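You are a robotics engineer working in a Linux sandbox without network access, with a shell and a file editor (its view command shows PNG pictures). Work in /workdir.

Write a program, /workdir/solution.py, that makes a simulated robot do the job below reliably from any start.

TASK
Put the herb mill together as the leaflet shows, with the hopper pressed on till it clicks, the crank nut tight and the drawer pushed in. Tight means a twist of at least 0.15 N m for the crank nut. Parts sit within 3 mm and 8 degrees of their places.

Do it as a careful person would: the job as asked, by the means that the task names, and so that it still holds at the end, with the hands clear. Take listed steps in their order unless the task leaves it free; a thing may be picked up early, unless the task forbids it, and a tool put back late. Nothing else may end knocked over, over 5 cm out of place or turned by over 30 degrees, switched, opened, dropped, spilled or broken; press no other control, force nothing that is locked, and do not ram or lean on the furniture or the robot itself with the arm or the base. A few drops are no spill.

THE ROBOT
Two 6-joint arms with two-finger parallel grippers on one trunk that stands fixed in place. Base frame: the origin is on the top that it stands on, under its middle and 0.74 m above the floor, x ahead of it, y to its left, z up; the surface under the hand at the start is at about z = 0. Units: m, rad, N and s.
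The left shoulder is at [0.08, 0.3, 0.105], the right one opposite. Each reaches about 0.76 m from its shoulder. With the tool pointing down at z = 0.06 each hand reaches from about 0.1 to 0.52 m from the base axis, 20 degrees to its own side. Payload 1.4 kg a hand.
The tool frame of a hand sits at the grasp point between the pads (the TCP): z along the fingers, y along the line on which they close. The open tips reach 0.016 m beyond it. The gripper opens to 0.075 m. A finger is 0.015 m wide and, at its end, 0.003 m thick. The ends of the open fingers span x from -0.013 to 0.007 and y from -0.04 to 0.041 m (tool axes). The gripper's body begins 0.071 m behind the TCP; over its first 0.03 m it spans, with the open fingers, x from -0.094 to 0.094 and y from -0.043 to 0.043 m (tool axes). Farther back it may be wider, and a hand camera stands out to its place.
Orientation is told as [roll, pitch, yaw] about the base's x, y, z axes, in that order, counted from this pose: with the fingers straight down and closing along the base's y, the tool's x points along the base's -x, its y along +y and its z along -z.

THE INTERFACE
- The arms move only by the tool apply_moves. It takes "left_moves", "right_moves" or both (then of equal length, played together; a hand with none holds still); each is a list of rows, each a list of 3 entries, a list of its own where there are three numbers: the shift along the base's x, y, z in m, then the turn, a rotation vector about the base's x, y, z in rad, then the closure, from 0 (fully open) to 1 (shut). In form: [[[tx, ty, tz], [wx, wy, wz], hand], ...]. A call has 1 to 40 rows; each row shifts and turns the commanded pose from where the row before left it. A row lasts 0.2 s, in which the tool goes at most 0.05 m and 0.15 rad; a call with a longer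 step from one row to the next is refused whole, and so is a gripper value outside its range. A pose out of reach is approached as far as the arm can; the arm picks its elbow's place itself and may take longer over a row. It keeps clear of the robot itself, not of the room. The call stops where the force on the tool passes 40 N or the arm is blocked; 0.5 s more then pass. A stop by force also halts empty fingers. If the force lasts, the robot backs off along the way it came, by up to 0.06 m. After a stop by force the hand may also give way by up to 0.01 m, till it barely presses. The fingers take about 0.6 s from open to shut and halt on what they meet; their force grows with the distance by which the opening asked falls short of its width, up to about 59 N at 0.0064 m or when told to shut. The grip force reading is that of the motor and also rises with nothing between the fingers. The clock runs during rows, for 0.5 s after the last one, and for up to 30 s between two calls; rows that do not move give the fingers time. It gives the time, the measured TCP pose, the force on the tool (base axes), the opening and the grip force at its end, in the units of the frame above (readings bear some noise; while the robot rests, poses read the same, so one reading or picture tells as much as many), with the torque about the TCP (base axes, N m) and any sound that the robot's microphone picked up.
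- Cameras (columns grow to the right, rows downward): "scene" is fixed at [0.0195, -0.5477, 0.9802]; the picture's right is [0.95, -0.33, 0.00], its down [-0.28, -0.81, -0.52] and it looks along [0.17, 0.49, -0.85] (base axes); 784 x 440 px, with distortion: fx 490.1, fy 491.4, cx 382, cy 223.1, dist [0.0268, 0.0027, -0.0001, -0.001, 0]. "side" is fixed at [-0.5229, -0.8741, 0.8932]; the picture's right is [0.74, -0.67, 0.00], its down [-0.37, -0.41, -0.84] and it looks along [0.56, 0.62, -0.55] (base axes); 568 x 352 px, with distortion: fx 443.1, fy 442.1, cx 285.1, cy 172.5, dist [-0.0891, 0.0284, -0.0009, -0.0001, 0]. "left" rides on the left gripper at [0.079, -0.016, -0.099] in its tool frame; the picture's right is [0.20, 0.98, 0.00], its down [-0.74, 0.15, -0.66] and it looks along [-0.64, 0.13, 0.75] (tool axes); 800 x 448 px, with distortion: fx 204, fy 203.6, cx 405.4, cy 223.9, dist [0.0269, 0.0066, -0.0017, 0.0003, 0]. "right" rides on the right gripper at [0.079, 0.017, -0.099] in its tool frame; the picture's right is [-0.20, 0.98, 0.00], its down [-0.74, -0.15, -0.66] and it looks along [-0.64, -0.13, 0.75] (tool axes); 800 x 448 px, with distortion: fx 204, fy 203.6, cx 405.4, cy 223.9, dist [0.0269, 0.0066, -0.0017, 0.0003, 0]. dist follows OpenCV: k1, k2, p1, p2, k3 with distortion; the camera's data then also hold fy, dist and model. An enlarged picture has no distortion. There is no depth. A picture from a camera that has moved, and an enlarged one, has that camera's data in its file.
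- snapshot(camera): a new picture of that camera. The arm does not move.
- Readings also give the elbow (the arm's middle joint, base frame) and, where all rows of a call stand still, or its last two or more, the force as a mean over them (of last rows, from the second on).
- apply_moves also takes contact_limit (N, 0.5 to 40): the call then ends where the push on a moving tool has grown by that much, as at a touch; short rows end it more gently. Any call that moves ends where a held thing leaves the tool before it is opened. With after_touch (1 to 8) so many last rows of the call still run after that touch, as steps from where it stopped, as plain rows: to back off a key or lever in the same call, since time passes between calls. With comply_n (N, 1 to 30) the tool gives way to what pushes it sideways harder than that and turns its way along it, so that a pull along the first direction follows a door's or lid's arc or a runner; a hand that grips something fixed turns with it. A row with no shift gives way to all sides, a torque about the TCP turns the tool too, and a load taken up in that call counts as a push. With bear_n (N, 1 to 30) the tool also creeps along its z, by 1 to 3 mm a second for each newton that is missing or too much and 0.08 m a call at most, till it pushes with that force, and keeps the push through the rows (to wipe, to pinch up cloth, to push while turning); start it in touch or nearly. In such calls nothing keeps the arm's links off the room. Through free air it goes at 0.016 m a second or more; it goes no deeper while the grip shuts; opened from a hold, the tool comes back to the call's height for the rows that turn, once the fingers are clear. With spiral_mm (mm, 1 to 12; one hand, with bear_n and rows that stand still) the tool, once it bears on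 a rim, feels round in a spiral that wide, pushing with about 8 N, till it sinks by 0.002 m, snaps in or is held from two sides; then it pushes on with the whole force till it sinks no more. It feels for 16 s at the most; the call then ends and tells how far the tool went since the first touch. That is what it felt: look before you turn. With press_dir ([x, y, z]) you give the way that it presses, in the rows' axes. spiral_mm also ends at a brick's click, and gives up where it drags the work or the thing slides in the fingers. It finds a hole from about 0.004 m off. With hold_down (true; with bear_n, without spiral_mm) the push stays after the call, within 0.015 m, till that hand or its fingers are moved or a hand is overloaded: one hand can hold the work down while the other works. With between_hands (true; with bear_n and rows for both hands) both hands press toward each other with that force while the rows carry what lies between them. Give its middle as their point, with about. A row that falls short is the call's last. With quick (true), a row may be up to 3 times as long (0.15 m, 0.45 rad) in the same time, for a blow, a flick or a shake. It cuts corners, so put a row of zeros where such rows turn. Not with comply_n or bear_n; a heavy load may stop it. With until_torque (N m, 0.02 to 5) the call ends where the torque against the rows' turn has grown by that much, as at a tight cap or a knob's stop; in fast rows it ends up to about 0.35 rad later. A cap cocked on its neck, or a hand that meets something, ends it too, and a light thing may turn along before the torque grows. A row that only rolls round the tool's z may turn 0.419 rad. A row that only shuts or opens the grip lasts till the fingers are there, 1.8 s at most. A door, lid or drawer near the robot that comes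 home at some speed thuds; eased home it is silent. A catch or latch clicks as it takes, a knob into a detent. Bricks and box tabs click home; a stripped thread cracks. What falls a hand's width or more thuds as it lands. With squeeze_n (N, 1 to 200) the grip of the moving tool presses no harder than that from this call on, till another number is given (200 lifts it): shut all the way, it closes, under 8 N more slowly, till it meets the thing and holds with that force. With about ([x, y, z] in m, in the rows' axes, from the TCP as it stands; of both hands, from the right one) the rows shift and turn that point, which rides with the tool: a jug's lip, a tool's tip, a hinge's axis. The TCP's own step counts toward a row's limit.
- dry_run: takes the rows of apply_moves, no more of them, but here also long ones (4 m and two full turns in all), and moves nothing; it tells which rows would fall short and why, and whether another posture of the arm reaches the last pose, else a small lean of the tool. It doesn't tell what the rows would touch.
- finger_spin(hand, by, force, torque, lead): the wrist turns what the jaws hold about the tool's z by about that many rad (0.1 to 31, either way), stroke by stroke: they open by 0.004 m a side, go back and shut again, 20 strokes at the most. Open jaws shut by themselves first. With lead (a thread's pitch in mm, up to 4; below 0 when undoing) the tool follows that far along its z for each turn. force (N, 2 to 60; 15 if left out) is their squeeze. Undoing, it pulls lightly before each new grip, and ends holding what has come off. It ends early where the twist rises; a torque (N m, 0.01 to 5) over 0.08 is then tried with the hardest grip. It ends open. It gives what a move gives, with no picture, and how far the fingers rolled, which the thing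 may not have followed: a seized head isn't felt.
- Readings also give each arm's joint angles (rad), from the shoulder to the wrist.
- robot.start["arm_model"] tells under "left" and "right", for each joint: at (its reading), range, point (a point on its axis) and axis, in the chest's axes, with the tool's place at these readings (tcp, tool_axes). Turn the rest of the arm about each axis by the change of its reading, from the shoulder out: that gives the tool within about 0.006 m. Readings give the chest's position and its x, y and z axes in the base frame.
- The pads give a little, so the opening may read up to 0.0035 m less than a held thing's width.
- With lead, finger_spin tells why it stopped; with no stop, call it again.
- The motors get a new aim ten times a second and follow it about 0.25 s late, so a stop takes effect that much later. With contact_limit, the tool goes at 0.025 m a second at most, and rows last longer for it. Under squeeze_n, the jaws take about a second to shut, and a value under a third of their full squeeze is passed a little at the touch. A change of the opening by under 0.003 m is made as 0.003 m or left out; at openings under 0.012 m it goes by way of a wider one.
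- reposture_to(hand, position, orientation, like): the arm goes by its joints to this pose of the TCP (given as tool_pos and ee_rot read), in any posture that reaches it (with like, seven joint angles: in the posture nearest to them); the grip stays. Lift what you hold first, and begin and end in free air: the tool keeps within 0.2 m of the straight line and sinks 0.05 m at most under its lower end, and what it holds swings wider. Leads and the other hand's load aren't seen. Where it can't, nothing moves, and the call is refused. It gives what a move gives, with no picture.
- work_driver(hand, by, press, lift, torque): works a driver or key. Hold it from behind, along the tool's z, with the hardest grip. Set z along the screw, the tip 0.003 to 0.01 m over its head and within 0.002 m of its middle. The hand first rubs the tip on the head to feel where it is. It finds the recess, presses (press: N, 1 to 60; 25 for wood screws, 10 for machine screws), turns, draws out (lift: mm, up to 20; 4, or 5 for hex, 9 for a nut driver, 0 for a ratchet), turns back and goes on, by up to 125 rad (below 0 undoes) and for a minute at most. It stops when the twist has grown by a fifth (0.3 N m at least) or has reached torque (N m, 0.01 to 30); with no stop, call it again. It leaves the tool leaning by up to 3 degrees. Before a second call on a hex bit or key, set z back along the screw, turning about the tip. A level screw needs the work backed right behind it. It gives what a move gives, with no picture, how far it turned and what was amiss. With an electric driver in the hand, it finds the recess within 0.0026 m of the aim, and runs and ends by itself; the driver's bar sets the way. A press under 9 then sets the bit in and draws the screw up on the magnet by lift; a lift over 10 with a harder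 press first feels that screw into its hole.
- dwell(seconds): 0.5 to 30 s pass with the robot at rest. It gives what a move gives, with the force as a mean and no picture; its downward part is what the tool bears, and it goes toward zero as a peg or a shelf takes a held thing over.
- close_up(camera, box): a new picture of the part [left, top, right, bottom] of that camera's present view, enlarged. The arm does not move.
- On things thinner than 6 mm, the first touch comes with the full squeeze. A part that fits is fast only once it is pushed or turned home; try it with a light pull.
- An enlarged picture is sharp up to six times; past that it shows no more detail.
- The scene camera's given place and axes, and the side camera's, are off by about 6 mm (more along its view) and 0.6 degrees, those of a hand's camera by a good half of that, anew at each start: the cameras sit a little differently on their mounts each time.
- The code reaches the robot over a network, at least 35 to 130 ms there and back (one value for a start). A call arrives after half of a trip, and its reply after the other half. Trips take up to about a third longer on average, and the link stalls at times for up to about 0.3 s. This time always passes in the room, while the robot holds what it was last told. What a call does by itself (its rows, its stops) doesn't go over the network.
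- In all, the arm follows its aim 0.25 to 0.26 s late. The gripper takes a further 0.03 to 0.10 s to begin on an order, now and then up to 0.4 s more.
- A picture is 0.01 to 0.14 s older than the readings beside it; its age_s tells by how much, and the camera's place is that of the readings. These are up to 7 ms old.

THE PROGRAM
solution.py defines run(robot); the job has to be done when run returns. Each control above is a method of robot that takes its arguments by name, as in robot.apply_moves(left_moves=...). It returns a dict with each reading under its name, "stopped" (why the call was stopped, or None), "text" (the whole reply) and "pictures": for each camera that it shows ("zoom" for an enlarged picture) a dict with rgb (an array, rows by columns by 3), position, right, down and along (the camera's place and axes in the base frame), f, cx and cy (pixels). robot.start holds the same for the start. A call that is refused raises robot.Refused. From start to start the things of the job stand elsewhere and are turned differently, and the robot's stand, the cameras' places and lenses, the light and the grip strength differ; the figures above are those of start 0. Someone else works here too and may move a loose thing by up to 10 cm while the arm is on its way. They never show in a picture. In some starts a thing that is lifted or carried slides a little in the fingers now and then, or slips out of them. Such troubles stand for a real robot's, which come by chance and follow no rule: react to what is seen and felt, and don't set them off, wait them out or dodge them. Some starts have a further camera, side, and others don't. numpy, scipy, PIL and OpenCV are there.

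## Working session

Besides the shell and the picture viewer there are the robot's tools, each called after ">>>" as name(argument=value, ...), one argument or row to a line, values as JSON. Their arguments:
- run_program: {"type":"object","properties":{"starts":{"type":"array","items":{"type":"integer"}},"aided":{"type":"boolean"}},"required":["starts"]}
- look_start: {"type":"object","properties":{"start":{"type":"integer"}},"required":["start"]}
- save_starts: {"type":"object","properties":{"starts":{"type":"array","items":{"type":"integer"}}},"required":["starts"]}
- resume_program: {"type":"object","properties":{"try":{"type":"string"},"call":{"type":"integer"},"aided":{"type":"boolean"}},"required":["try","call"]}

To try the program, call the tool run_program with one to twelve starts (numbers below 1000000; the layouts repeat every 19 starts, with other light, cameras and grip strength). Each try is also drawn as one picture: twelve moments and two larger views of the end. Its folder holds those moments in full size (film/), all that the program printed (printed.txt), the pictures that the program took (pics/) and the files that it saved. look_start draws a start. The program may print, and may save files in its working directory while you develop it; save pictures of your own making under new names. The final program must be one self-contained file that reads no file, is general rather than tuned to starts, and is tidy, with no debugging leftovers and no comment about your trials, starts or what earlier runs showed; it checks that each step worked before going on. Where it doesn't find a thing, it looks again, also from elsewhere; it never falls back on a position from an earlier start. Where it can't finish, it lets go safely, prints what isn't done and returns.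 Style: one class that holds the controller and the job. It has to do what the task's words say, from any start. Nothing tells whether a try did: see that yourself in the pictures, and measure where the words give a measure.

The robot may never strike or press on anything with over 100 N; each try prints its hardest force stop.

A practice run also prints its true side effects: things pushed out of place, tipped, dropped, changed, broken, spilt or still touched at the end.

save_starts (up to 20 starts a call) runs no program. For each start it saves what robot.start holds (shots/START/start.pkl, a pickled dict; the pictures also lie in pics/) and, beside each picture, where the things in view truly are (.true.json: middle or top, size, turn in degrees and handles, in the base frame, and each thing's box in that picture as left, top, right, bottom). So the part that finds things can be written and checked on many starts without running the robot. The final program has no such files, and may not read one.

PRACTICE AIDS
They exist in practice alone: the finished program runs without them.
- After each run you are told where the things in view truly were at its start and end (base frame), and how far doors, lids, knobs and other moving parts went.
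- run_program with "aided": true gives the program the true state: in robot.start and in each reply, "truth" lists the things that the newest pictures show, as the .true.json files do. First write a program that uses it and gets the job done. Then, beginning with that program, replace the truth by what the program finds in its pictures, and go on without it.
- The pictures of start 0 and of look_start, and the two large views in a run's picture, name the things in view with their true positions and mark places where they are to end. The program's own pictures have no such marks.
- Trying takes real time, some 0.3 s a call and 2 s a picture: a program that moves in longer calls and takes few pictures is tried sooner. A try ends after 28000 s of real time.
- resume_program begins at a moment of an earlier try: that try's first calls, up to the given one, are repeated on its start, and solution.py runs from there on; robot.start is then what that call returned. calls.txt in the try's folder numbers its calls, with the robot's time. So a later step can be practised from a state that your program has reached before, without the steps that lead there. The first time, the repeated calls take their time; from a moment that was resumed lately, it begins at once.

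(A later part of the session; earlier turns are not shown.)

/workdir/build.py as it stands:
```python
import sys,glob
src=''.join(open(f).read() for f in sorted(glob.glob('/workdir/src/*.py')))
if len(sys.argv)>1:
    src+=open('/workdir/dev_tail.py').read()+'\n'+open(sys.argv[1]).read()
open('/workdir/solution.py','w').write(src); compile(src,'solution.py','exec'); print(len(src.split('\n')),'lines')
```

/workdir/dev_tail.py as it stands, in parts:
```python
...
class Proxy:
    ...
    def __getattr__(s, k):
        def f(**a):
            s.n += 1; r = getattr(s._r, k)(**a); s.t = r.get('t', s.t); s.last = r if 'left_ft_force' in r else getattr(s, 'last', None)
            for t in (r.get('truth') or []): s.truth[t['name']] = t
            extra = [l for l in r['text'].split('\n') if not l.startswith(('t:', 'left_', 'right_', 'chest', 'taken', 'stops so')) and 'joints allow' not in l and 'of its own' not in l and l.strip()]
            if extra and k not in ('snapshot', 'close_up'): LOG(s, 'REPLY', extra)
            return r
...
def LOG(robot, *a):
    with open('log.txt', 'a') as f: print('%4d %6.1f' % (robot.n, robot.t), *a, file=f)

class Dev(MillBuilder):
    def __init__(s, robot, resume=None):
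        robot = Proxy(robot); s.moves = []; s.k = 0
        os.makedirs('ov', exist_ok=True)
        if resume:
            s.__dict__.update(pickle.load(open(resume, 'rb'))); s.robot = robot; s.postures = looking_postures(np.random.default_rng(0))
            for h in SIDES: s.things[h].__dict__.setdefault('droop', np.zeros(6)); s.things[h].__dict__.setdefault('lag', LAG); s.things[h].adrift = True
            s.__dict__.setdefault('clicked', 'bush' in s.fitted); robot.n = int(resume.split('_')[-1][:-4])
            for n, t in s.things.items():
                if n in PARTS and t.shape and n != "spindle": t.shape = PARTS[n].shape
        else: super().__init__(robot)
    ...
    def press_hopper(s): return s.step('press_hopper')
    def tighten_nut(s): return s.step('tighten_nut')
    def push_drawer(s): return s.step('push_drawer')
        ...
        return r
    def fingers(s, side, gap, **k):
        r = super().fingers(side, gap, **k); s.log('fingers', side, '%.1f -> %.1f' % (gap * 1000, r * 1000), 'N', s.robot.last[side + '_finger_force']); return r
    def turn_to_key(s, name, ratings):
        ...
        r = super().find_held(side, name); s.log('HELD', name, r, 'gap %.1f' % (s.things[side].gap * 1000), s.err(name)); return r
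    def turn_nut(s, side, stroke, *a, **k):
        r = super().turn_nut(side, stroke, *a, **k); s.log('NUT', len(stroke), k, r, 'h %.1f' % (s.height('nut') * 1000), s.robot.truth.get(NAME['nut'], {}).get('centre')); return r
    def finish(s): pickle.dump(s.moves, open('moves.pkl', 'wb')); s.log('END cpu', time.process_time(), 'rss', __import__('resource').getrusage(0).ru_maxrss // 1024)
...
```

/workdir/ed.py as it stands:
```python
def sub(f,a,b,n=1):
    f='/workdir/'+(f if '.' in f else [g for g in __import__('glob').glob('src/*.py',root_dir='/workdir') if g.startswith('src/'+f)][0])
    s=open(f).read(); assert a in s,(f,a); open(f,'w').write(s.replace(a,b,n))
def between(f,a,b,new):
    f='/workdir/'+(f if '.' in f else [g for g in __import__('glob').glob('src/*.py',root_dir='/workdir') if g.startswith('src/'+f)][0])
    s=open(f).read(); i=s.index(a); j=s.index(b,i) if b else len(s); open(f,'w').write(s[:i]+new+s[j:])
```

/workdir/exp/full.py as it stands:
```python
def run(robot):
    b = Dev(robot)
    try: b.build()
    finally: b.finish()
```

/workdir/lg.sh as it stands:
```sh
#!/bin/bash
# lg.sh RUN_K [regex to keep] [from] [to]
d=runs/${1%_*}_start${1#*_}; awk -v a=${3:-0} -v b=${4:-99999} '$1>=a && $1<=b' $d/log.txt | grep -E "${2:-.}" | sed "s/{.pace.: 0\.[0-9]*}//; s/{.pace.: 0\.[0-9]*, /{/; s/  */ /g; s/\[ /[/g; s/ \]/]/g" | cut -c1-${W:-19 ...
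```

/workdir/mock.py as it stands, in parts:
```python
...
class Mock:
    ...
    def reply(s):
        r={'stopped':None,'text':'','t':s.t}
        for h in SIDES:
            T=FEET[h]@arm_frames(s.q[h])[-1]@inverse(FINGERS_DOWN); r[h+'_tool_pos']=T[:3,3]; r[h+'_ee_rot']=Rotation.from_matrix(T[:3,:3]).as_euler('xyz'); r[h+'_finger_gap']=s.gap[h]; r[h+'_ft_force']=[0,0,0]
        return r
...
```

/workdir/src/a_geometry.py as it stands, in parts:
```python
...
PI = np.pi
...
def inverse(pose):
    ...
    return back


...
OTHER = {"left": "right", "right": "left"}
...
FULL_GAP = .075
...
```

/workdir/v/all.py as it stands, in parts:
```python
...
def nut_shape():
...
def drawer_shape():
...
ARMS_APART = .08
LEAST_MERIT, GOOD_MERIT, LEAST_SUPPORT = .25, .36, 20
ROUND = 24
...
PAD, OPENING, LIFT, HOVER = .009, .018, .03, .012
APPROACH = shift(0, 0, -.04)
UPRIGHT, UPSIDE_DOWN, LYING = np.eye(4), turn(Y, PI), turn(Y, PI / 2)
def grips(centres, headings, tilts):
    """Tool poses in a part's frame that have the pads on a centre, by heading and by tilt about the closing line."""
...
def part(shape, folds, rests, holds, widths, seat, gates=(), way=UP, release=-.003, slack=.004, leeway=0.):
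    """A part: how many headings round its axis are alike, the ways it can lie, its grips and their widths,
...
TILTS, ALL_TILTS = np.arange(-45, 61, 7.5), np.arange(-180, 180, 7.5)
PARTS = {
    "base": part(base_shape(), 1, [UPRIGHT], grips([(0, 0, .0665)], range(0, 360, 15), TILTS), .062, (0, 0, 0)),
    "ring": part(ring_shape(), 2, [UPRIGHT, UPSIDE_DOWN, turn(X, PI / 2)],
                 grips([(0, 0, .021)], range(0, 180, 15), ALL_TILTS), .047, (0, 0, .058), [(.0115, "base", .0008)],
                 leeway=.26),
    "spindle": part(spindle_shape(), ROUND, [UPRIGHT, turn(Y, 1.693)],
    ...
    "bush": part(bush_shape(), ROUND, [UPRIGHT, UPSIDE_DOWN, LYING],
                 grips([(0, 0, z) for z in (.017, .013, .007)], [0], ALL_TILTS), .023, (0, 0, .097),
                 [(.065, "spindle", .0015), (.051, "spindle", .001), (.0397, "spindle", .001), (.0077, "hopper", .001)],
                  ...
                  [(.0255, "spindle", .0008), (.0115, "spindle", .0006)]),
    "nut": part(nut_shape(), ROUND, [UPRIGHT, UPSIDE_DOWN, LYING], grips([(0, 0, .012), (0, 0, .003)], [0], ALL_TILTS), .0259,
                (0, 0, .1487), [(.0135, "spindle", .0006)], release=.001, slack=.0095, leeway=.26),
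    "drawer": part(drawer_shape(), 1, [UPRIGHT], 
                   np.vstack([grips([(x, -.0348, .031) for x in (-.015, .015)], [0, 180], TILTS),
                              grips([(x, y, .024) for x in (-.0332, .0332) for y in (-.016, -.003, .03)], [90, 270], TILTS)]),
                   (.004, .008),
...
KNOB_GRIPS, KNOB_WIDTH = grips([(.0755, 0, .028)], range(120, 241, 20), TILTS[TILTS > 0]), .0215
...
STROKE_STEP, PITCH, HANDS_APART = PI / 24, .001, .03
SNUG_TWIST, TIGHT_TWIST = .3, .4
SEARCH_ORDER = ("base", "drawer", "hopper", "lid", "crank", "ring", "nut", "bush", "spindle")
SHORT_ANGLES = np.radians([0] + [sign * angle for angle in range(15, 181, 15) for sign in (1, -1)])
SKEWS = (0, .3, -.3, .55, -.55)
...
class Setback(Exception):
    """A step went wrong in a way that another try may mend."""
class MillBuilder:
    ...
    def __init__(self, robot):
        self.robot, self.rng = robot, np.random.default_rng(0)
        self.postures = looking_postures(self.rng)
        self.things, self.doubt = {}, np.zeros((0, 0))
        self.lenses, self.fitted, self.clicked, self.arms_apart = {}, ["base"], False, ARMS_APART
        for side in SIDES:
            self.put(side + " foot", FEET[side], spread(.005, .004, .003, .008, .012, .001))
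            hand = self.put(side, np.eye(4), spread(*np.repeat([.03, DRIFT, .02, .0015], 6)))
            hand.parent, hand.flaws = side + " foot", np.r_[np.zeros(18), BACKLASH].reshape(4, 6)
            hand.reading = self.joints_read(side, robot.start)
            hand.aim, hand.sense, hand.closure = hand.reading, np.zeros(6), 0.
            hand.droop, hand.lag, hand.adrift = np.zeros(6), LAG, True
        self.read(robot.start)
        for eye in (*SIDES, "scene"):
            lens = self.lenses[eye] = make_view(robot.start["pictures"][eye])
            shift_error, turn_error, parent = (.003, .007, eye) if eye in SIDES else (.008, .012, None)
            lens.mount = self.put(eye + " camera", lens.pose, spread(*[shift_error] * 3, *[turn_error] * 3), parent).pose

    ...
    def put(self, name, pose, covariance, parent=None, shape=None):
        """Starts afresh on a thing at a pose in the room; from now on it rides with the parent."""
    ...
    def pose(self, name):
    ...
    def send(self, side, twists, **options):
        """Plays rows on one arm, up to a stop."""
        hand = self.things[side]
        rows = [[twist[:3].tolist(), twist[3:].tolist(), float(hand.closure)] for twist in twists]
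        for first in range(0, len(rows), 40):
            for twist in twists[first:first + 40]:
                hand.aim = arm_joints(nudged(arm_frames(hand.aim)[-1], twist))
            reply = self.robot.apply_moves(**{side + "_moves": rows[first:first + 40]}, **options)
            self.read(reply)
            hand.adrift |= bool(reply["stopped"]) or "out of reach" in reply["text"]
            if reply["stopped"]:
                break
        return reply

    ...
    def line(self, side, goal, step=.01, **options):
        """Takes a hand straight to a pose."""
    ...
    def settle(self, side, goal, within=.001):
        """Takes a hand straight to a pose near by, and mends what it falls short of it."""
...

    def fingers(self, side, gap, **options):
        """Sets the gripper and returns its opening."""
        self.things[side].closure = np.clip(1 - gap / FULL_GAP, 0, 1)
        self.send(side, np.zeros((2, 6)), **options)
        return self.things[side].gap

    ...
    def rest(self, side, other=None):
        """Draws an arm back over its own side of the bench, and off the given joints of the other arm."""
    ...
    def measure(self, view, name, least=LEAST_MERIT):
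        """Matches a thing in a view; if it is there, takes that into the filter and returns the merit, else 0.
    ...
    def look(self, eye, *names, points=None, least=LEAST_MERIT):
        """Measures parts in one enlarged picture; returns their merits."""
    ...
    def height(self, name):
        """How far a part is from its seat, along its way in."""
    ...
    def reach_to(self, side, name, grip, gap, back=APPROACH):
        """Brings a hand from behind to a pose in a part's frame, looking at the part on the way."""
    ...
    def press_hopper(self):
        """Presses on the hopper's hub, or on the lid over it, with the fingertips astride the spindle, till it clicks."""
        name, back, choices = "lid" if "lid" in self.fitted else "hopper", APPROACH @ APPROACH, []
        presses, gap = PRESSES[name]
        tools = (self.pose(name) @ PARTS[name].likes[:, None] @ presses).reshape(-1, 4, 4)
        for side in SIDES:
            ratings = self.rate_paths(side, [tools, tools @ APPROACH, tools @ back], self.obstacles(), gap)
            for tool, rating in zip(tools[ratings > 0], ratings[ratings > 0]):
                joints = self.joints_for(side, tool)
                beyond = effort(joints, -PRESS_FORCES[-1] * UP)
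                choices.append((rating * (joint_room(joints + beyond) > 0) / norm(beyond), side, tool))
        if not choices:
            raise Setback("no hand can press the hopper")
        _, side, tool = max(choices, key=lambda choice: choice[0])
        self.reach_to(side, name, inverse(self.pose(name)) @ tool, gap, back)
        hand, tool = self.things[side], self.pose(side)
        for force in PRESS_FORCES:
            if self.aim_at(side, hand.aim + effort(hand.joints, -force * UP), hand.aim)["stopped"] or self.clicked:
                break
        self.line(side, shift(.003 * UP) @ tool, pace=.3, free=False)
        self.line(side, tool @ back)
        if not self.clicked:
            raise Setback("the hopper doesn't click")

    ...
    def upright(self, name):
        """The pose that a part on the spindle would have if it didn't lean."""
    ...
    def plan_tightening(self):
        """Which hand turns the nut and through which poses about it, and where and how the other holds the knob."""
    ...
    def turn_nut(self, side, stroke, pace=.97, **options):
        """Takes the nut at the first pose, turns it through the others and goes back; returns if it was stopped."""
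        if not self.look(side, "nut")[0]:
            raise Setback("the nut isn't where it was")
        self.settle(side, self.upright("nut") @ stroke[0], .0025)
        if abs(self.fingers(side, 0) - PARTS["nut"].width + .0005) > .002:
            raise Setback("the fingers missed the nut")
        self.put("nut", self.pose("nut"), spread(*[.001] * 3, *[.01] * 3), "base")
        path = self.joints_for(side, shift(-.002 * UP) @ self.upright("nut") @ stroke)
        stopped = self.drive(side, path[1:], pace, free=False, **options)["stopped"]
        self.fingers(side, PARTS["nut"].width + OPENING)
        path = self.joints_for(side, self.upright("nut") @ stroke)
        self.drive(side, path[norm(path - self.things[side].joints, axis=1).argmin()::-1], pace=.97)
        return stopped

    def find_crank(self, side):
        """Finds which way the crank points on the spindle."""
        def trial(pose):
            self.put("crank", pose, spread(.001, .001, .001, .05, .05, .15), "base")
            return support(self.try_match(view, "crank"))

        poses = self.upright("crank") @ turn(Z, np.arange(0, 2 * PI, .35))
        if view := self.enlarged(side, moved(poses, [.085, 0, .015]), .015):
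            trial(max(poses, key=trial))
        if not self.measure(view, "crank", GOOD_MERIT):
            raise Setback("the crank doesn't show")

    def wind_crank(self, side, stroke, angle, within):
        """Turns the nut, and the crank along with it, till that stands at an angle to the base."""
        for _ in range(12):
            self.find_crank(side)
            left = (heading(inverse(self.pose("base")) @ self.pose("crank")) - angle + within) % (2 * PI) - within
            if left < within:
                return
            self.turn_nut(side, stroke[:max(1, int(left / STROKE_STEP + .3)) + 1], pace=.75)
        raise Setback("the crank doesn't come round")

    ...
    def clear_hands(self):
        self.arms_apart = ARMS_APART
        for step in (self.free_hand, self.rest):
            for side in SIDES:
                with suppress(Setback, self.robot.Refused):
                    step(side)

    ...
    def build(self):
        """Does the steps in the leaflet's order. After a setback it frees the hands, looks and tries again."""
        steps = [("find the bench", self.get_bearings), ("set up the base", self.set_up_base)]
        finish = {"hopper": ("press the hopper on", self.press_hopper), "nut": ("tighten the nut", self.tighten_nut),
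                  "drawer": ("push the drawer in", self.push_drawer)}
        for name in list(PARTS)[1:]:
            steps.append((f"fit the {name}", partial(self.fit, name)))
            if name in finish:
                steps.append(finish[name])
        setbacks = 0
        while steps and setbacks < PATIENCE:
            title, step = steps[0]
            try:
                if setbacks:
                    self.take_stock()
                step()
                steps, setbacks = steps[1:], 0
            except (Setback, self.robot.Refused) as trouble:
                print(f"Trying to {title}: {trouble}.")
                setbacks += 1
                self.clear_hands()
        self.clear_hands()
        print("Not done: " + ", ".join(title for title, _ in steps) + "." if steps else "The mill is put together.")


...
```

```bash
cd /workdir && cat > t_tmp.py <<'E'
from ed import *
sub('e','for z in (.017, .013, .007)]','for z in (.017, .013, .011)]')
sub('e','''    "nut": part(nut_shape(), ROUND, [UPRIGHT, UPSIDE_DOWN, LYING], grips([(0, 0, .012), (0, 0, .003)], [0], ALL_TILTS), .0259,
                (0, 0, .1487), [(.0135, "spindle", .0006)], release=.001, slack=.0095, leeway=.26),
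    "drawer": part(drawer_shape(), 1, [UPRIGHT], 
''','''    "nut": part(nut_shape(), ROUND, [UPRIGHT, UPSIDE_DOWN, LYING],
                grips([(0, 0, .012), (0, 0, .006)], [0], ALL_TILTS), .0259, (0, 0, .1487),
                [(.0135, "spindle", .0006)], release=.001, slack=.0095, leeway=.26),
    "drawer": part(drawer_shape(), 1, [UPRIGHT],
''')
sub('e','SNUG_TWIST, TIGHT_TWIST = .3, .4\n','SNUG_TWIST, TIGHT_TWIST = .3, .4\nLIGHT_SQUEEZE, FULL_SQUEEZE = 8, 200\n')
sub('f','''        self.lenses, self.fitted, self.clicked, self.arms_apart = {}, ["base"], False, ARMS_APART
''','''        self.lenses, self.arms_apart = {}, ARMS_APART
        self.fitted, self.clicked, self.tight = ["base"], False, False
''')
sub('g','''            hand.adrift |= bool(reply["stopped"]) or "out of reach" in reply["text"]
            if reply["stopped"]:
                break
''','''            hand.adrift |= "out of reach" in reply["text"]
            if reply["stopped"]:
                hand.adrift = self.things[OTHER[side]].adrift = True
                break
''')
sub('g','''    def fingers(self, side, gap, **options):
        """Sets the gripper and returns its opening."""
        self.things[side].closure = np.clip(1 - gap / FULL_GAP, 0, 1)
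        self.send(side, np.zeros((2, 6)), **options)
''','''    def fingers(self, side, gap, squeeze=FULL_SQUEEZE):
        """Sets the gripper and returns its opening."""
        self.things[side].closure = np.clip(1 - gap / FULL_GAP, 0, 1)
        self.send(side, np.zeros((2, 6)), squeeze_n=squeeze)
''')
sub('i','''till it clicks."""
''','''till it clicks."""
        if self.clicked:
            return
''')
between('j','    def turn_nut(','        self.put("nut"','''    def turn_nut(self, side, stroke, pace=.75, squeeze=LIGHT_SQUEEZE, **options):
        """Takes the nut at the first pose, turns it through the others and goes back; returns if it was stopped.

        A light squeeze lets the nut shift in the fingers, which spares the hopper's clip.
        """
        if not any(self.look(side, name)[0] for name in ("nut", "crank")):
            raise Setback("the nut isn't where it was")
        self.settle(side, self.upright("nut") @ stroke[0], .0025)
        if abs(self.fingers(side, 0, squeeze) - PARTS["nut"].width) > .0025:
            raise Setback("the fingers missed the nut")
''')
sub('j','self.measure(view, "crank", GOOD_MERIT)','self.measure(view, "crank")')
sub('j','+ 1], pace=.75)','+ 1])')
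between('j','    def tighten_nut(',None,'''    def screw_down(self, side, stroke, hold):
        """Turns the nut, stroke by stroke, till it is tight, while the other hand holds the crank by its knob."""
        other = OTHER[side]
        self.arms_apart = HANDS_APART / 2
        self.reach_to(other, "crank", inverse(self.pose("crank")) @ self.upright("crank") @ hold, KNOB_WIDTH + OPENING)
        self.fingers(other, 0, 2 * LIGHT_SQUEEZE)
        for _ in range(round(10 * 2 * PI / STROKE_STEP / len(stroke))):
            if abs(self.things[other].gap - KNOB_WIDTH) > .004:
                raise Setback("the fingers missed the crank's knob")
            near = self.height("nut") < .002
            if not self.turn_nut(side, stroke, .6, FULL_SQUEEZE if near else LIGHT_SQUEEZE, until_torque=SNUG_TWIST):
                self.things["nut"].pose[Z, 3] -= PITCH * len(stroke) * STROKE_STEP / 2 / PI
            elif near and self.turn_nut(side, stroke[:8], .4, FULL_SQUEEZE, until_torque=TIGHT_TWIST):
                self.tight = True
                break
        else:
            raise Setback("the nut doesn't get tight")
        self.fingers(other, KNOB_WIDTH + OPENING)
        self.line(other, self.pose(other) @ APPROACH)
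        self.rest(other)
        self.arms_apart = ARMS_APART

    def tighten_nut(self):
        """Winds the crank to where a hand can hold it, screws the nut down, and leaves the crank as the leaflet shows."""
        side, stroke, angle, hold = self.plan_tightening()
        self.rest(OTHER[side])
        grip = inverse(self.pose("nut")) @ self.upright("nut") @ stroke[0]
        self.reach_to(side, "nut", grip, PARTS["nut"].width + OPENING)
        if not self.tight:
            self.wind_crank(side, stroke, angle, .12)
            self.screw_down(side, stroke, hold)
        self.wind_crank(side, stroke, 0, .1)
        self.line(side, self.pose(side) @ APPROACH)
''')
between('k','        finish = {','        setbacks = 0','''        finish = {"hopper": [("press the hopper on", self.press_hopper)],
                  "nut": [("tighten the nut", self.tighten_nut), ("keep the hopper pressed on", self.press_hopper)],
                  "drawer": [("push the drawer in", self.push_drawer), ("leave the hopper pressed on", self.press_hopper)]}
        for name in list(PARTS)[1:]:
            steps += [(f"fit the {name}", partial(self.fit, name)), *finish.get(name, [])]
''')
sub('k','except (Setback, self.robot.Refused) as trouble','except (Setback, self.robot.Refused, ValueError) as trouble')
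sub('k','with suppress(Setback, self.robot.Refused):','with suppress(Setback, self.robot.Refused, ValueError):')
sub('dev_tail.py',"if extra and k not in ('snapshot', 'close_up'): LOG","if extra and (k not in ('snapshot', 'close_up') or 'heard' in r['text']): LOG")
sub('dev_tail.py',"def fingers(s, side, gap, **k):\n        r = super().fingers(side, gap, **k)","def fingers(s, side, gap, *a):\n        r = super().fingers(side, gap, *a)")
sub('dev_tail.py',"s.__dict__.setdefault('clicked'","s.__dict__.setdefault('tight', False); s.__dict__.setdefault('clicked'")
E
python3 t_tmp.py && python3 build.py exp/full.py && grep -n "import" src/a_geometry.py
```

```text
2298 lines
10:import re
11:from contextlib import suppress
12:from functools import partial
13:from itertools import islice
14:from types import SimpleNamespace as Record
16:import cv2
17:import numpy as np
18:from numpy.linalg import norm
19:from scipy.linalg import block_diag
20:from scipy.spatial.distance import cdist
21:from scipy.spatial.transform import Rotation
```

>>> run_program(
  starts=[77,78,79,84,86,87,90,91,92,93],
)

```text
start 77: the program ran to its end; ended at 1231 s after 735 calls; force stops 0; side effects: none; picture: runs/047_start77/film.png
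truly, at the start (base frame, m): mill base middle [0.361, -0.128, 0.035], turned -107.0 degrees; ring burr middle [0.187, -0.072, 0.012], turned -111.0 degrees; burr spindle middle [0.379, 0.343, 0.056], turned 61.0 degrees; bearing bush middle [0.631, -0.447, 0.01], turned -152.0 degrees; hopper lid middle [0.423, -0.573, 0.016], turned 68.0 degrees; mill crank middle [0.162, -0.45, 0.025], turned -38.0 degrees; mill drawer middle [0.225, 0.197, 0.027], turned -87.0 degrees; mill hopper middle [0.421, 0.204, 0.038], turned 13.0 degrees; crank nut middle [0.436, -0.288, 0.015], turned -97.0 degrees; parts board middle [0.335, 0.175, 0.009], turned -91.0 degrees; parts board middle [0.325, -0.405, 0.004], turned -91.0 degrees; leaflet middle [0.592, -0.12, 0.133], turned -91.0 degrees
truly, at the end (base frame, m): mill base middle [0.361, -0.128, 0.035], turned -107.0 degrees; ring burr middle [0.372, -0.132, 0.07], turned -107.0 degrees; burr spindle middle [0.372, -0.132, 0.107], turned -17.0 degrees; bearing bush middle [0.372, -0.132, 0.106], turned -73.0 degrees; hopper lid middle [0.372, -0.132, 0.123], turned 142.0 degrees; mill crank middle [0.362, -0.169, 0.153], turned -106.0 degrees; mill drawer middle [0.353, -0.125, 0.031], turned -107.0 degrees; mill hopper middle [0.372, -0.132, 0.088], turned -23.0 degrees; crank nut middle [0.372, -0.133, 0.155], turned -176.0 degrees; parts board middle [0.325, -0.405, 0.004], turned -91.0 degrees; parts board middle [0.335, 0.175, 0.009], turned -91.0 degrees; leaflet middle [0.592, -0.12, 0.133], turned -91.0 degrees
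Trying to fit the ring: the right arm was stopped in row 8 (right hand): the held thing left the tool; the commanded pose is now the measured one.
Trying to fit the hopper: the base isn't where it was.
The mill is put together.

start 78: the program ran to its end; ended at 1112 s after 734 calls; force stops 0; side effects: none; picture: runs/047_start78/film.png
truly, at the start (base frame, m): mill base middle [0.346, 0.087, 0.035], turned 36.0 degrees; ring burr middle [0.457, 0.361, 0.02], turned -65.0 degrees; burr spindle middle [0.359, 0.298, 0.064], turned 156.0 degrees; bearing bush middle [0.401, -0.38, 0.012], turned 175.0 degrees; hopper lid middle [0.397, -0.098, 0.019], turned -113.0 degrees; mill crank middle [0.225, -0.311, 0.025], turned -104.0 degrees; mill drawer middle [0.178, 0.382, 0.026], turned -1.0 degrees; mill hopper middle [0.441, 0.484, 0.038], turned 123.0 degrees; crank nut middle [0.473, -0.237, 0.015], turned 134.0 degrees; parts board middle [0.35, 0.372, 0.009], turned -91.0 degrees; parts board middle [0.344, -0.208, 0.004], turned -91.0 degrees; leaflet middle [0.608, 0.079, 0.133], turned -91.0 degrees; washing tub middle [0.296, -0.685, 0.03], turned -90.0 degrees; tea towel middle [0.279, -0.704, 0.028], its own corners [[0.287, -0.605, 0.009], [0.387, -0.648, 0.005], [0.343, -0.704, 0.035], [0.163, -0.696, 0.005]], 17% lying open
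truly, at the end (base frame, m): mill base middle [0.346, 0.087, 0.035], turned 36.0 degrees; ring burr middle [0.34, 0.097, 0.07], turned -144.0 degrees; burr spindle middle [0.34, 0.098, 0.107], turned -55.0 degrees; bearing bush middle [0.34, 0.097, 0.106], turned -22.0 degrees; hopper lid middle [0.339, 0.098, 0.123], turned -111.0 degrees; mill crank middle [0.369, 0.123, 0.152], turned 40.0 degrees; mill drawer middle [0.351, 0.08, 0.031], turned 36.0 degrees; mill hopper middle [0.339, 0.097, 0.088], turned 68.0 degrees; crank nut middle [0.34, 0.098, 0.155], turned -117.0 degrees; parts board middle [0.35, 0.372, 0.009], turned -91.0 degrees; parts board middle [0.344, -0.208, 0.004], turned -91.0 degrees; leaflet middle [0.608, 0.079, 0.133], turned -91.0 degrees
The mill is put together.

start 79: the program ran to its end; ended at 1193 s after 760 calls; force stops 0; side effects: none; picture: runs/047_start79/film.png
truly, at the start (base frame, m): mill base middle [0.388, 0.204, 0.035], turned 2.0 degrees; ring burr middle [0.184, 0.342, 0.02], turned -145.0 degrees; burr spindle middle [0.36, 0.403, 0.064], turned -171.0 degrees; bearing bush middle [0.356, 0.054, 0.018], turned 158.0 degrees; hopper lid middle [0.187, 0.057, 0.016], turned -12.0 degrees; mill crank middle [0.387, -0.077, 0.025], turned -8.0 degrees; mill drawer middle [0.482, 0.488, 0.027], turned 101.0 degrees; mill hopper middle [0.451, 0.609, 0.038], turned 73.0 degrees; crank nut middle [0.494, -0.122, 0.015], turned -37.0 degrees; parts board middle [0.314, 0.494, 0.009], turned -87.0 degrees; parts board middle [0.345, -0.086, 0.004], turned -87.0 degrees; washing tub middle [0.296, -0.585, 0.03], turned -90.0 degrees; tea towel middle [0.279, -0.604, 0.028], its own corners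 [[0.287, -0.505, 0.009], [0.387, -0.548, 0.005], [0.343, -0.604, 0.035], [0.163, -0.596, 0.005]], 17% lying open
truly, at the end (base frame, m): mill base middle [0.388, 0.204, 0.035], turned 2.0 degrees; ring burr middle [0.387, 0.216, 0.07], turned 2.0 degrees; burr spindle middle [0.388, 0.217, 0.107], turned -180.0 degrees; bearing bush middle [0.388, 0.217, 0.106], turned -163.0 degrees; hopper lid middle [0.388, 0.217, 0.123], turned 40.0 degrees; mill crank middle [0.427, 0.221, 0.152], turned 5.0 degrees; mill drawer middle [0.389, 0.196, 0.031], turned 2.0 degrees; mill hopper middle [0.387, 0.216, 0.088], turned 17.0 degrees; crank nut middle [0.389, 0.218, 0.155], turned -65.0 degrees; parts board middle [0.314, 0.494, 0.009], turned -87.0 degrees; parts board middle [0.345, -0.086, 0.004], turned -87.0 degrees; washing tub middle [0.296, -0.585, 0.03], turned -90.0 degrees; tea towel middle [0.279, -0.604, 0.028], its own corners [[0.287, -0.505, 0.009], [0.387, -0.548, 0.005], [0.343, -0.604, 0.035], [0.163, -0.596, 0.005]], 17% lying open; leaflet middle [0.591, 0.218, 0.133], turned -87.0 degrees
Trying to tighten the nut: the right arm finds no clear way.
Trying to tighten the nut: the right arm finds no clear way.
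The mill is put together.

start 84: the program ran to its end; ended at 1071 s after 719 calls; force stops 0; side effects: none; picture: runs/047_start84/film.png
truly, at the start (base frame, m): mill base middle [0.319, 0.085, 0.035], turned 127.0 degrees; ring burr middle [0.2, 0.302, 0.02], turned 7.0 degrees; burr spindle middle [0.469, -0.035, 0.056], turned 99.0 degrees; bearing bush middle [0.209, -0.306, 0.018], turned -117.0 degrees; hopper lid middle [0.248, -0.134, 0.019], turned -179.0 degrees; mill crank middle [0.256, -0.365, 0.025], turned 24.0 degrees; mill drawer middle [0.202, 0.458, 0.027], turned -44.0 degrees; mill hopper middle [0.418, 0.411, 0.038], turned 178.0 degrees; crank nut middle [0.364, -0.304, 0.015], turned 162.0 degrees; parts board middle [0.346, 0.358, 0.009], turned -90.0 degrees; parts board middle [0.346, -0.222, 0.004], turned -90.0 degrees; leaflet middle [0.607, 0.068, 0.133], turned -90.0 degrees; washing tub middle [0.296, -0.685, 0.03], turned -90.0 degrees; tea towel middle [0.279, -0.704, 0.028], its own corners [[0.287, -0.605, 0.009], [0.387, -0.648, 0.005], [0.343, -0.704, 0.035], [0.163, -0.696, 0.005]], 17% lying open
truly, at the end (base frame, m): mill base middle [0.319, 0.085, 0.035], turned 127.0 degrees; ring burr middle [0.308, 0.078, 0.07], turned -52.0 degrees; burr spindle middle [0.309, 0.079, 0.107], turned -142.0 degrees; bearing bush middle [0.309, 0.078, 0.106], turned -112.0 degrees; hopper lid middle [0.309, 0.078, 0.123], turned -158.0 degrees; mill crank middle [0.284, 0.108, 0.152], turned 130.0 degrees; mill drawer middle [0.325, 0.091, 0.031], turned 127.0 degrees; mill hopper middle [0.309, 0.078, 0.088], turned 112.0 degrees; crank nut middle [0.308, 0.079, 0.155], turned -167.0 degrees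; parts board middle [0.346, 0.358, 0.009], turned -90.0 degrees; parts board middle [0.346, -0.222, 0.004], turned -90.0 degrees; leaflet middle [0.607, 0.068, 0.133], turned -90.0 degrees
The mill is put together.

start 86: the program ran to its end; ended at 1083 s after 695 calls; force stops 0; side effects: none; picture: runs/047_start86/film.png
truly, at the start (base frame, m): mill base middle [0.31, -0.113, 0.035], turned -165.0 degrees; ring burr middle [0.345, 0.063, 0.02], turned -71.0 degrees; burr spindle middle [0.616, 0.122, 0.01], turned 127.0 degrees; bearing bush middle [0.4, -0.526, 0.018], turned -90.0 degrees; hopper lid middle [0.433, -0.289, 0.019], turned 138.0 degrees; mill crank middle [0.239, -0.392, 0.025], turned 12.0 degrees; mill drawer middle [0.244, 0.265, 0.027], turned -54.0 degrees; mill hopper middle [0.525, 0.264, 0.038], turned -168.0 degrees; crank nut middle [0.325, -0.278, 0.015], turned -38.0 degrees; parts board middle [0.376, 0.162, 0.009], turned -91.0 degrees; parts board middle [0.364, -0.418, 0.004], turned -91.0 degrees; leaflet middle [0.631, -0.133, 0.133], turned -91.0 degrees
truly, at the end (base frame, m): mill base middle [0.31, -0.113, 0.035], turned -165.0 degrees; ring burr middle [0.313, -0.125, 0.07], turned -165.0 degrees; burr spindle middle [0.313, -0.125, 0.107], turned 103.0 degrees; bearing bush middle [0.313, -0.125, 0.106], turned -34.0 degrees; hopper lid middle [0.313, -0.125, 0.123], turned -178.0 degrees; mill crank middle [0.275, -0.137, 0.152], turned -163.0 degrees; mill drawer middle [0.309, -0.105, 0.031], turned -165.0 degrees; mill hopper middle [0.313, -0.125, 0.088], turned 150.0 degrees; crank nut middle [0.312, -0.126, 0.155], turned 8.0 degrees; parts board middle [0.364, -0.418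, 0.004], turned -91.0 degrees; parts board middle [0.376, 0.162, 0.009], turned -91.0 degrees; leaflet middle [0.631, -0.133, 0.133], turned -91.0 degrees
The mill is put together.

start 87: the program ran to its end; ended at 1039 s after 670 calls; force stops 0; side effects: none; picture: runs/047_start87/film.png
truly, at the start (base frame, m): mill base middle [0.386, 0.041, 0.035], turned -91.0 degrees; ring burr middle [0.213, 0.197, 0.02], turned 139.0 degrees; burr spindle middle [0.232, -0.019, 0.056], turned -165.0 degrees; bearing bush middle [0.414, -0.167, 0.018], turned -22.0 degrees; hopper lid middle [0.206, -0.222, 0.019], turned -84.0 degrees; mill crank middle [0.496, -0.392, 0.025], turned -28.0 degrees; mill drawer middle [0.258, 0.372, 0.027], turned 81.0 degrees; mill hopper middle [0.381, 0.198, 0.038], turned 48.0 degrees; crank nut middle [0.486, -0.259, 0.015], turned 34.0 degrees; parts board middle [0.355, 0.321, 0.009], turned -89.0 degrees; parts board middle [0.364, -0.26, 0.004], turned -89.0 degrees; leaflet middle [0.621, 0.035, 0.133], turned -89.0 degrees; washing tub middle [0.296, -0.685, 0.03], turned -90.0 degrees; tea towel middle [0.279, -0.704, 0.028], its own corners [[0.287, -0.605, 0.009], [0.387, -0.648, 0.005], [0.343, -0.704, 0.035], [0.163, -0.696, 0.005]], 17% lying open
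truly, at the end (base frame, m): mill base middle [0.386, 0.041, 0.035], turned -91.0 degrees; ring burr middle [0.398, 0.04, 0.07], turned 90.0 degrees; burr spindle middle [0.398, 0.04, 0.107], turned 85.0 degrees; bearing bush middle [0.398, 0.04, 0.106], turned -16.0 degrees; hopper lid middle [0.398, 0.04, 0.123], turned -29.0 degrees; mill crank middle [0.398, 0.001, 0.152], turned -90.0 degrees; mill drawer middle [0.378, 0.04, 0.031], turned -91.0 degrees; mill hopper middle [0.398, 0.041, 0.088], turned 29.0 degrees; crank nut middle [0.398, 0.039, 0.155], turned -159.0 degrees; parts board middle [0.355, 0.321, 0.009], turned -89.0 degrees; parts board middle [0.364, -0.26, 0.004], turned -89.0 degrees
Trying to fit the drawer: the drawer isn't where it was.
The mill is put together.

start 90: the program ran to its end; ended at 1409 s after 862 calls; force stops 0; side effects: none; picture: runs/047_start90/film.png
truly, at the start (base frame, m): mill base middle [0.355, 0.085, 0.035], turned 61.0 degrees; ring burr middle [0.386, 0.301, 0.02], turned 145.0 degrees; burr spindle middle [0.588, 0.33, 0.01], turned -52.0 degrees; bearing bush middle [0.393, -0.289, 0.018], turned -111.0 degrees; hopper lid middle [0.385, -0.379, 0.017], turned 6.0 degrees; mill crank middle [0.182, -0.271, 0.025], turned -52.0 degrees; mill drawer middle [0.196, 0.175, 0.023], turned 5.0 degrees; mill hopper middle [0.398, 0.399, 0.038], turned -174.0 degrees; crank nut middle [0.298, -0.054, 0.007], turned -107.0 degrees; parts board middle [0.346, 0.358, 0.009], turned -90.0 degrees; parts board middle [0.346, -0.222, 0.004], turned -90.0 degrees; leaflet middle [0.607, 0.068, 0.133], turned -90.0 degrees; washing tub middle [0.296, -0.685, 0.03], turned -90.0 degrees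; tea towel middle [0.279, -0.704, 0.028], its own corners [[0.287, -0.605, 0.009], [0.387, -0.648, 0.005], [0.343, -0.704, 0.035], [0.163, -0.696, 0.005]], 17% lying open
truly, at the end (base frame, m): mill base middle [0.355, 0.085, 0.035], turned 61.0 degrees; ring burr middle [0.344, 0.091, 0.07], turned 61.0 degrees; burr spindle middle [0.345, 0.092, 0.107], turned 61.0 degrees; bearing bush middle [0.346, 0.092, 0.106], turned -50.0 degrees; hopper lid middle [0.345, 0.091, 0.123], turned 90.0 degrees; mill crank middle [0.363, 0.127, 0.152], turned 63.0 degrees; mill drawer middle [0.363, 0.082, 0.031], turned 61.0 degrees; mill hopper middle [0.345, 0.091, 0.088], turned 130.0 degrees; crank nut middle [0.346, 0.093, 0.155], turned -140.0 degrees; parts board middle [0.346, 0.358, 0.009], turned -90.0 degrees; parts board middle [0.346, -0.222, 0.004], turned -90.0 degrees
Trying to fit the crank: the crank isn't well in the hand.
Trying to tighten the nut: the fingers missed the crank's knob.
Trying to fit the drawer: the drawer isn't where it was.
The mill is put together.

start 91: the program ran to its end; ended at 1139 s after 723 calls; force stops 0; side effects: none; picture: runs/047_start91/film.png
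truly, at the start (base frame, m): mill base middle [0.328, 0.051, 0.035], turned 146.0 degrees; ring burr middle [0.203, 0.197, 0.018], turned 82.0 degrees; burr spindle middle [0.408, 0.228, 0.064], turned 95.0 degrees; bearing bush middle [0.191, -0.102, 0.018], turned 22.0 degrees; hopper lid middle [0.352, -0.135, 0.019], turned -87.0 degrees; mill crank middle [0.317, -0.275, 0.025], turned -84.0 degrees; mill drawer middle [0.186, 0.414, 0.027], turned 120.0 degrees; mill hopper middle [0.362, 0.435, 0.038], turned -96.0 degrees; crank nut middle [0.37, -0.289, 0.015], turned 58.0 degrees; parts board middle [0.346, 0.358, 0.009], turned -90.0 degrees; parts board middle [0.346, -0.222, 0.004], turned -90.0 degrees; leaflet middle [0.607, 0.068, 0.133], turned -90.0 degrees; washing tub middle [0.296, -0.685, 0.03], turned -90.0 degrees; tea towel middle [0.279, -0.704, 0.028], its own corners [[0.287, -0.605, 0.009], [0.387, -0.648, 0.005], [0.343, -0.704, 0.035], [0.163, -0.696, 0.005]], 17% lying open
truly, at the end (base frame, m): mill base middle [0.328, 0.051, 0.035], turned 146.0 degrees; ring burr middle [0.321, 0.042, 0.07], turned 145.0 degrees; burr spindle middle [0.321, 0.041, 0.107], turned -37.0 degrees; bearing bush middle [0.322, 0.041, 0.106], turned 17.0 degrees; hopper lid middle [0.322, 0.041, 0.123], turned -72.0 degrees; mill crank middle [0.29, 0.064, 0.153], turned 145.0 degrees; mill drawer middle [0.332, 0.058, 0.031], turned 146.0 degrees; mill hopper middle [0.321, 0.041, 0.088], turned -163.0 degrees; crank nut middle [0.321, 0.042, 0.155], turned -98.0 degrees; parts board middle [0.346, 0.358, 0.009], turned -90.0 degrees; parts board middle [0.346, -0.222, 0.004], turned -90.0 degrees; leaflet middle [0.607, 0.068, 0.133], turned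 -90.0 degrees
Trying to fit the lid: the lid isn't where it was.
The mill is put together.

start 92: the program ran to its end; ended at 2489 s after 1236 calls; force stops 0; side effects: none; picture: runs/047_start92/film.png
truly, at the start (base frame, m): mill base middle [0.382, 0.106, 0.035], turned 74.0 degrees; ring burr middle [0.231, 0.238, 0.02], turned 67.0 degrees; burr spindle middle [0.455, 0.34, 0.064], turned -174.0 degrees; bearing bush middle [0.444, -0.216, 0.018], turned -111.0 degrees; hopper lid middle [0.216, -0.296, 0.019], turned 109.0 degrees; mill crank middle [0.396, -0.341, 0.025], turned 144.0 degrees; mill drawer middle [0.184, 0.401, 0.027], turned -86.0 degrees; mill hopper middle [0.41, 0.488, 0.038], turned -31.0 degrees; crank nut middle [0.469, -0.261, 0.015], turned -63.0 degrees; parts board middle [0.347, -0.21, 0.004], turned -89.0 degrees; parts board middle [0.341, 0.37, 0.009], turned -89.0 degrees; washing tub middle [0.296, -0.685, 0.03], turned -90.0 degrees; leaflet middle [0.605, 0.083, 0.133], turned -89.0 degrees; tea towel middle [0.279, -0.704, 0.028], its own corners [[0.287, -0.605, 0.009], [0.387, -0.648, 0.005], [0.343, -0.704, 0.035], [0.163, -0.696, 0.005]], 17% lying open
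truly, at the end (base frame, m): mill base middle [0.374, 0.169, 0.035], turned 4.0 degrees; ring burr middle [0.374, 0.181, 0.07], turned 3.0 degrees; burr spindle middle [0.374, 0.181, 0.106], turned 112.0 degrees; bearing bush middle [0.374, 0.181, 0.106], turned -152.0 degrees; hopper lid middle [0.374, 0.181, 0.123], turned 144.0 degrees; mill crank middle [0.396, -0.341, 0.025], turned 144.0 degrees; mill drawer middle [0.183, 0.414, 0.027], turned -83.0 degrees; mill hopper middle [0.373, 0.181, 0.088], turned -79.0 degrees; crank nut middle [0.469, -0.261, 0.015], turned -63.0 degrees; parts board middle [0.347, -0.21, 0.004], turned -89.0 degrees; parts board middle [0.34, 0.393, 0.009], turned -86.0 degrees
Trying to set up the base: there is no sign of the crank.
Trying to fit the hopper: the base isn't where it was.
Trying to fit the hopper: the hopper isn't where it was.
Trying to fit the crank: no hand can get the crank to its seat.
Trying to fit the crank: there is no sign of the crank.
Trying to fit the crank: there is no sign of the crank.
Trying to fit the crank: there is no sign of the crank.
Trying to fit the crank: there is no sign of the crank.
Trying to fit the crank: there is no sign of the crank.
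Not done: fit the crank, fit the nut, tighten the nut, keep the hopper pressed on, fit the drawer, push the drawer in, leave the hopper pressed on.

start 93: the program ran to its end; ended at 1238 s after 790 calls; force stops 0; side effects: none; picture: runs/047_start93/film.png
truly, at the start (base frame, m): mill base middle [0.398, 0.09, 0.035], turned 77.0 degrees; ring burr middle [0.239, 0.049, 0.012], turned 24.0 degrees; burr spindle middle [0.167, 0.134, 0.056], turned 29.0 degrees; bearing bush middle [0.491, -0.229, 0.018], turned 43.0 degrees; hopper lid middle [0.203, -0.193, 0.019], turned -176.0 degrees; mill crank middle [0.398, -0.364, 0.024], turned -33.0 degrees; mill drawer middle [0.323, 0.287, 0.027], turned 75.0 degrees; mill hopper middle [0.495, 0.464, 0.038], turned -170.0 degrees; crank nut middle [0.297, -0.097, 0.015], turned 65.0 degrees; parts board middle [0.374, 0.373, 0.009], turned -92.0 degrees; parts board middle [0.359, -0.207, 0.004], turned -91.0 degrees; leaflet middle [0.628, 0.076, 0.133], turned -91.0 degrees; washing tub middle [0.296, -0.685, 0.03], turned -90.0 degrees; tea towel middle [0.279, -0.704, 0.028], its own corners [[0.287, -0.605, 0.009], [0.387, -0.648, 0.005], [0.343, -0.704, 0.035], [0.163, -0.696, 0.005]], 17% lying open
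truly, at the end (base frame, m): mill base middle [0.395, 0.09, 0.035], turned 31.0 degrees; ring burr middle [0.388, 0.101, 0.07], turned 32.0 degrees; burr spindle middle [0.39, 0.101, 0.107], turned 29.0 degrees; bearing bush middle [0.389, 0.101, 0.106], turned 84.0 degrees; hopper lid middle [0.39, 0.101, 0.123], turned -118.0 degrees; mill crank middle [0.422, 0.123, 0.152], turned 33.0 degrees; mill drawer middle [0.4, 0.083, 0.031], turned 31.0 degrees; mill hopper middle [0.389, 0.1, 0.088], turned 129.0 degrees; crank nut middle [0.391, 0.102, 0.155], turned 66.0 degrees; parts board middle [0.359, -0.207, 0.004], turned -91.0 degrees; parts board middle [0.374, 0.373, 0.009], turned -92.0 degrees
Trying to fit the ring: the left arm was stopped in row 7 (left hand): the held thing left the tool; the commanded pose is now the measured one.
The mill is put together.
```

```bash
cd /workdir; ls runs/047_start93 | grep -v ck_; grep -c "heard: pop" runs/047_start*/log.txt | tr '\n' ' '; grep -h "heard" runs/047_start*/log.txt | sed 's/.*heard: //' | cut -c1-20 | sort | uniq -c; for k in 77 78 79 84 86 87 90 91 92 93; do echo -n "$k: "; grep heard runs/047_start$k/log.txt | awk '{printf "%s ",$1; for(i=4;i<=NF;i++) if($i ~ /heard/) printf "%s; ",$(i+1)}'; echo " strokes $(grep -c NUT runs/047_start$k/log.txt)"; done
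```

```text
calls.txt
film
film.png
log.txt
moves.pkl
ov
pics
printed.txt
solution.py
runs/047_start77/log.txt:0 runs/047_start78/log.txt:0 runs/047_start79/log.txt:0 runs/047_start84/log.txt:0 runs/047_start86/log.txt:0 runs/047_start87/log.txt:0 runs/047_start90/log.txt:0 runs/047_start91/log.txt:1 runs/047_start92/log.txt:0 runs/047_start93/log.txt:1       2 pop']
     12 snap']
77: 304 snap'];  strokes 24
78: 222 snap'];  strokes 27
79: 243 snap'];  strokes 28
84: 231 snap'];  strokes 29
86: 258 snap'];  strokes 26
87: 219 snap'];  strokes 24
90: 281 snap'];  strokes 27
91: 218 snap']; 617 pop']; 666 snap'];  strokes 27
92: 498 snap'];  strokes 0
93: 284 snap']; 679 pop']; 729 snap'];  strokes 34
```

```bash
cd /workdir && W=200 ./lg.sh 047_92 'IDENT|STEP|SETB|PLAN|NOFACE' 0 760 | cut -c1-180 | head -70
```

```text
 13 13.2 STEP set_up_base
 34 58.5 IDENT ['base'] [198.9 381.6 8.] -> None base+1:-174/0.06 base+1:-220/0.03
 38 67.3 IDENT ['base'] [391.7 106.1 0.] -> base ? base+1:407/0.51 base+1:394/0.50
 42 76.4 IDENT ['drawer'] [194.9 401.7 8.] -> drawer ? drawer+1:272/0.72 drawer+1:278/0.62
 46 86.2 IDENT ['hopper', 'lid'] [419. 486.1 8.] -> hopper ? hopper+1:186/0.56 hopper+0:27/0.26 hopper-1:11/0.23 hopper+1:140/0.47
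 50 94.7 IDENT ['lid'] [224.9 -298.2 8.] -> lid ? lid+1:157/0.60 lid-1:149/0.53 lid+1:94/0.45
 52 99.6 IDENT ['crank'] [227.2 257.6 8.] -> None crank+0:-1/0.20 crank+1:-17/0.11 crank+0:-59/0.03
 54 105.8 IDENT ['crank'] [255.4 205.6 -0.] -> None crank+0:-6/0.17 crank+1:-12/0.13 crank+0:-44/0.05
 56 110.5 IDENT ['crank'] [219.4 193.6 -0.] -> None crank+0:-24/0.13 crank+1:-31/0.09 crank+0:-67/-0.01
 58 115.3 IDENT ['crank'] [251.3 237.6 8.] -> None crank+1:-17/0.11 crank+0:-20/0.11 crank+0:-39/0.09
 61 126.8 IDENT ['ring'] [243.3 245.6 8.] -> ring ? ring+1:257/0.72 ring-1:93/0.39 ring+0:40/0.28 ring+1:258/0.72
 65 138.8 IDENT ['nut', 'bush'] [452.6 -217.3 8.] -> bush ? bush+1:94/0.55 nut+1:71/0.51 nut-1:66/0.38 bush+1:63/0.43
 69 146.1 IDENT ['nut'] [476.7 -265.3 8.] -> nut ? nut+1:74/0.52 nut-1:55/0.35 nut+0:23/0.30 nut+1:76/0.53
 73 154.4 IDENT ['spindle'] [409. -337.3 8.] -> None spindle-0:22/0.27 spindle+1:-4/0.19 spindle-0:-21/0.13
 77 164.2 IDENT ['spindle'] [467.4 334.8 8.] -> spindle ? spindle+1:138/0.59 spindle-0:37/0.30 spindle+1:128/0.56
 100 217.0 IDENT ['crank'] [417.6 -333.3 8.] -> None crank+1:-4/0.19 crank+0:-23/0.12 crank+0:-34/0.06
 101 217.0 IDENT ['crank'] [393.7 -353.3 8.] -> None crank+1:1/0.20 crank+0:-18/0.12 crank+0:-18/0.13
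 102 217.0 IDENT ['crank'] [441.8 -373.2 -0.] -> None crank+1:-23/0.03 crank+0:-27/0.03 crank+0:-47/0.03
 104 228.5 IDENT ['crank'] [245.7 -361.8 -0.] -> None crank+1:-12/0.04 crank+0:-20/0.11 crank+0:-10/0.16
 127 278.4 IDENT ['crank'] [397.7 -349.5 8.] -> None crank+1:-11/0.14 crank+0:-22/0.12 crank+0:-21/0.12
 129 282.7 IDENT ['crank'] [425.7 -333.4 8.] -> None crank+1:-7/0.17 crank+0:-27/0.05 crank+0:-31/0.10
 131 288.3 IDENT ['crank'] [241.8 -362. -0.] -> None crank+1:-6/-0.05 crank+0:-22/0.00 crank+0:-9/0.16
 133 293.3 IDENT ['crank'] [425.8 -365.4 -0.] -> None crank+1:-6/0.06 crank+0:-14/0.09 crank+0:6/0.22
 155 343.3 IDENT ['crank'] [401.7 -337.6 8.] -> None crank+1:-5/0.18 crank+0:-33/0.11 crank+0:18/0.25
 158 352.7 IDENT ['crank'] [381.6 -301.7 8.] -> None crank+0:40/0.32 crank+1:-26/0.03 crank+0:-35/0.08
 160 356.2 IDENT ['crank'] [237.7 -338.2 8.] -> None crank+1:-6/-0.02 crank+0:-27/0.05 crank+0:-49/0.04
 161 356.2 IDENT ['crank'] [285.8 -358. 8.] -> None crank+0:-28/0.09 crank+1:-29/0.03 crank+0:-52/0.05
 161 356.2 SETBACK set_up_base Setback('there is no sign of the crank') ['set_up_base', 'find_parts']
 167 373.2 STEP set_up_base
 178 396.5 IDENT ['crank'] [347.1 -325.2 8.] -> None crank+0:-29/0.12 crank+1:-36/0.08 crank+0:-64/0.02
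 180 401.3 IDENT ['crank'] [403.2 -348.9 8.] -> None crank+1:-3/0.19 crank+0:-22/0.10 crank+0:-40/0.06
 182 407.1 IDENT ['crank'] [435.4 415.2 8.] -> None crank+0:-35/0.02 crank+1:-35/0.02 crank+0:-69/0.00
 184 411.5 IDENT ['crank'] [415.6 391.1 8.] -> None crank+0:-47/-0.03 crank+1:-51/-0.02 crank+0:-69/-0.02
 209 471.0 IDENT ['crank'] [95.7 341.8 -0.] -> None crank+0:0/0.20 crank+1:0/0.20 crank+0:-18/0.02
 211 477.3 IDENT ['crank'] [119.5 393.9 -0.] -> None crank+0:7/0.22 crank+1:-24/0.10 crank+0:-43/0.03
 211 477.3 NOFACE left
 211 477.3 IDENT ['crank'] [95.9 305.8 -0.] -> None 
 213 483.1 IDENT ['crank'] [119.6 361.9 -0.] -> None crank+1:1/0.21 crank+0:-9/0.15 crank+0:-8/-0.02
 236 539.7 IDENT ['crank'] [95.7 341.9 -0.] -> None crank+0:-0/0.20 crank+1:-1/0.19 crank+0:-14/0.03
 238 544.8 IDENT ['crank'] [119.6 378. -0.] -> None crank+1:-23/0.08 crank+0:-29/0.07 crank+0:-55/0.01
 238 544.8 NOFACE left
 238 544.8 IDENT ['crank'] [95.9 309.9 -0.] -> None 
 242 559.3 IDENT ['crank'] [516.1 259.9 8.] -> crank ? crank+0:101/0.52 crank+1:29/0.33 crank+0:60/0.48
 258 587.4 STEP fit ring
 258 587.4 PLAN ring skew 0 err ? ('left', 'tilt 15', None) 0s
 303 631.5 STEP fit spindle
 303 631.5 PLAN spindle skew 0 err ? ('left', 'tilt 22', None) 0s
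 355 674.6 STEP fit hopper
 355 674.6 PLAN hopper skew 0 err ? ('left', 'tilt 31', None) 0s
 370 695.8 SETBACK fit hopper Setback("the base isn't where it was") ['fit', 'insert', 'bring']
 389 744.0 STEP fit hopper
 403 780.9 IDENT ['base'] [383.3 172.3 -0.] -> base ? base+1:259/0.49 base+1:186/0.42
 403 780.9 PLAN hopper skew 0 err ? ('left', 'tilt 29', None) 0s
 406 790.5 SETBACK fit hopper Setback("the hopper isn't where it was") ['fit', 'pick', 'reach_to']
 414 806.0 STEP fit hopper
 428 843.1 IDENT ['hopper'] [124.7 -37.2 -0.] -> hopper ? hopper+1:185/0.56 hopper+0:21/0.24 hopper-1:5/0.21 hopper+1:41/0.28
 428 843.1 PLAN hopper skew 0 err ? ('left', 'tilt 30', None) 0s
 484 892.0 STEP press_hopper
 500 917.5 STEP fit bush
 500 917.5 PLAN bush skew 0 err ? ('right', 'tilt 45', None) 0s
 606 1008.2 STEP fit lid
 606 1008.2 PLAN lid skew 0 err ? ('left', 'tilt 45', None) 0s
 660 1061.5 STEP fit crank
 666 1066.7 PLAN crank skew 0 err ? None 0s
 666 1066.7 PLAN crank skew 0.3 err ? None 0s
 666 1066.7 PLAN crank skew -0.3 err ? None 0s
 666 1066.7 PLAN crank skew 0.55 err ? None 0s
 666 1066.7 PLAN crank skew -0.55 err ? None 0s
 666 1066.7 SETBACK fit crank Setback('no hand can get the crank to its seat') ['fit']
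 675 1084.7 STEP fit crank
```

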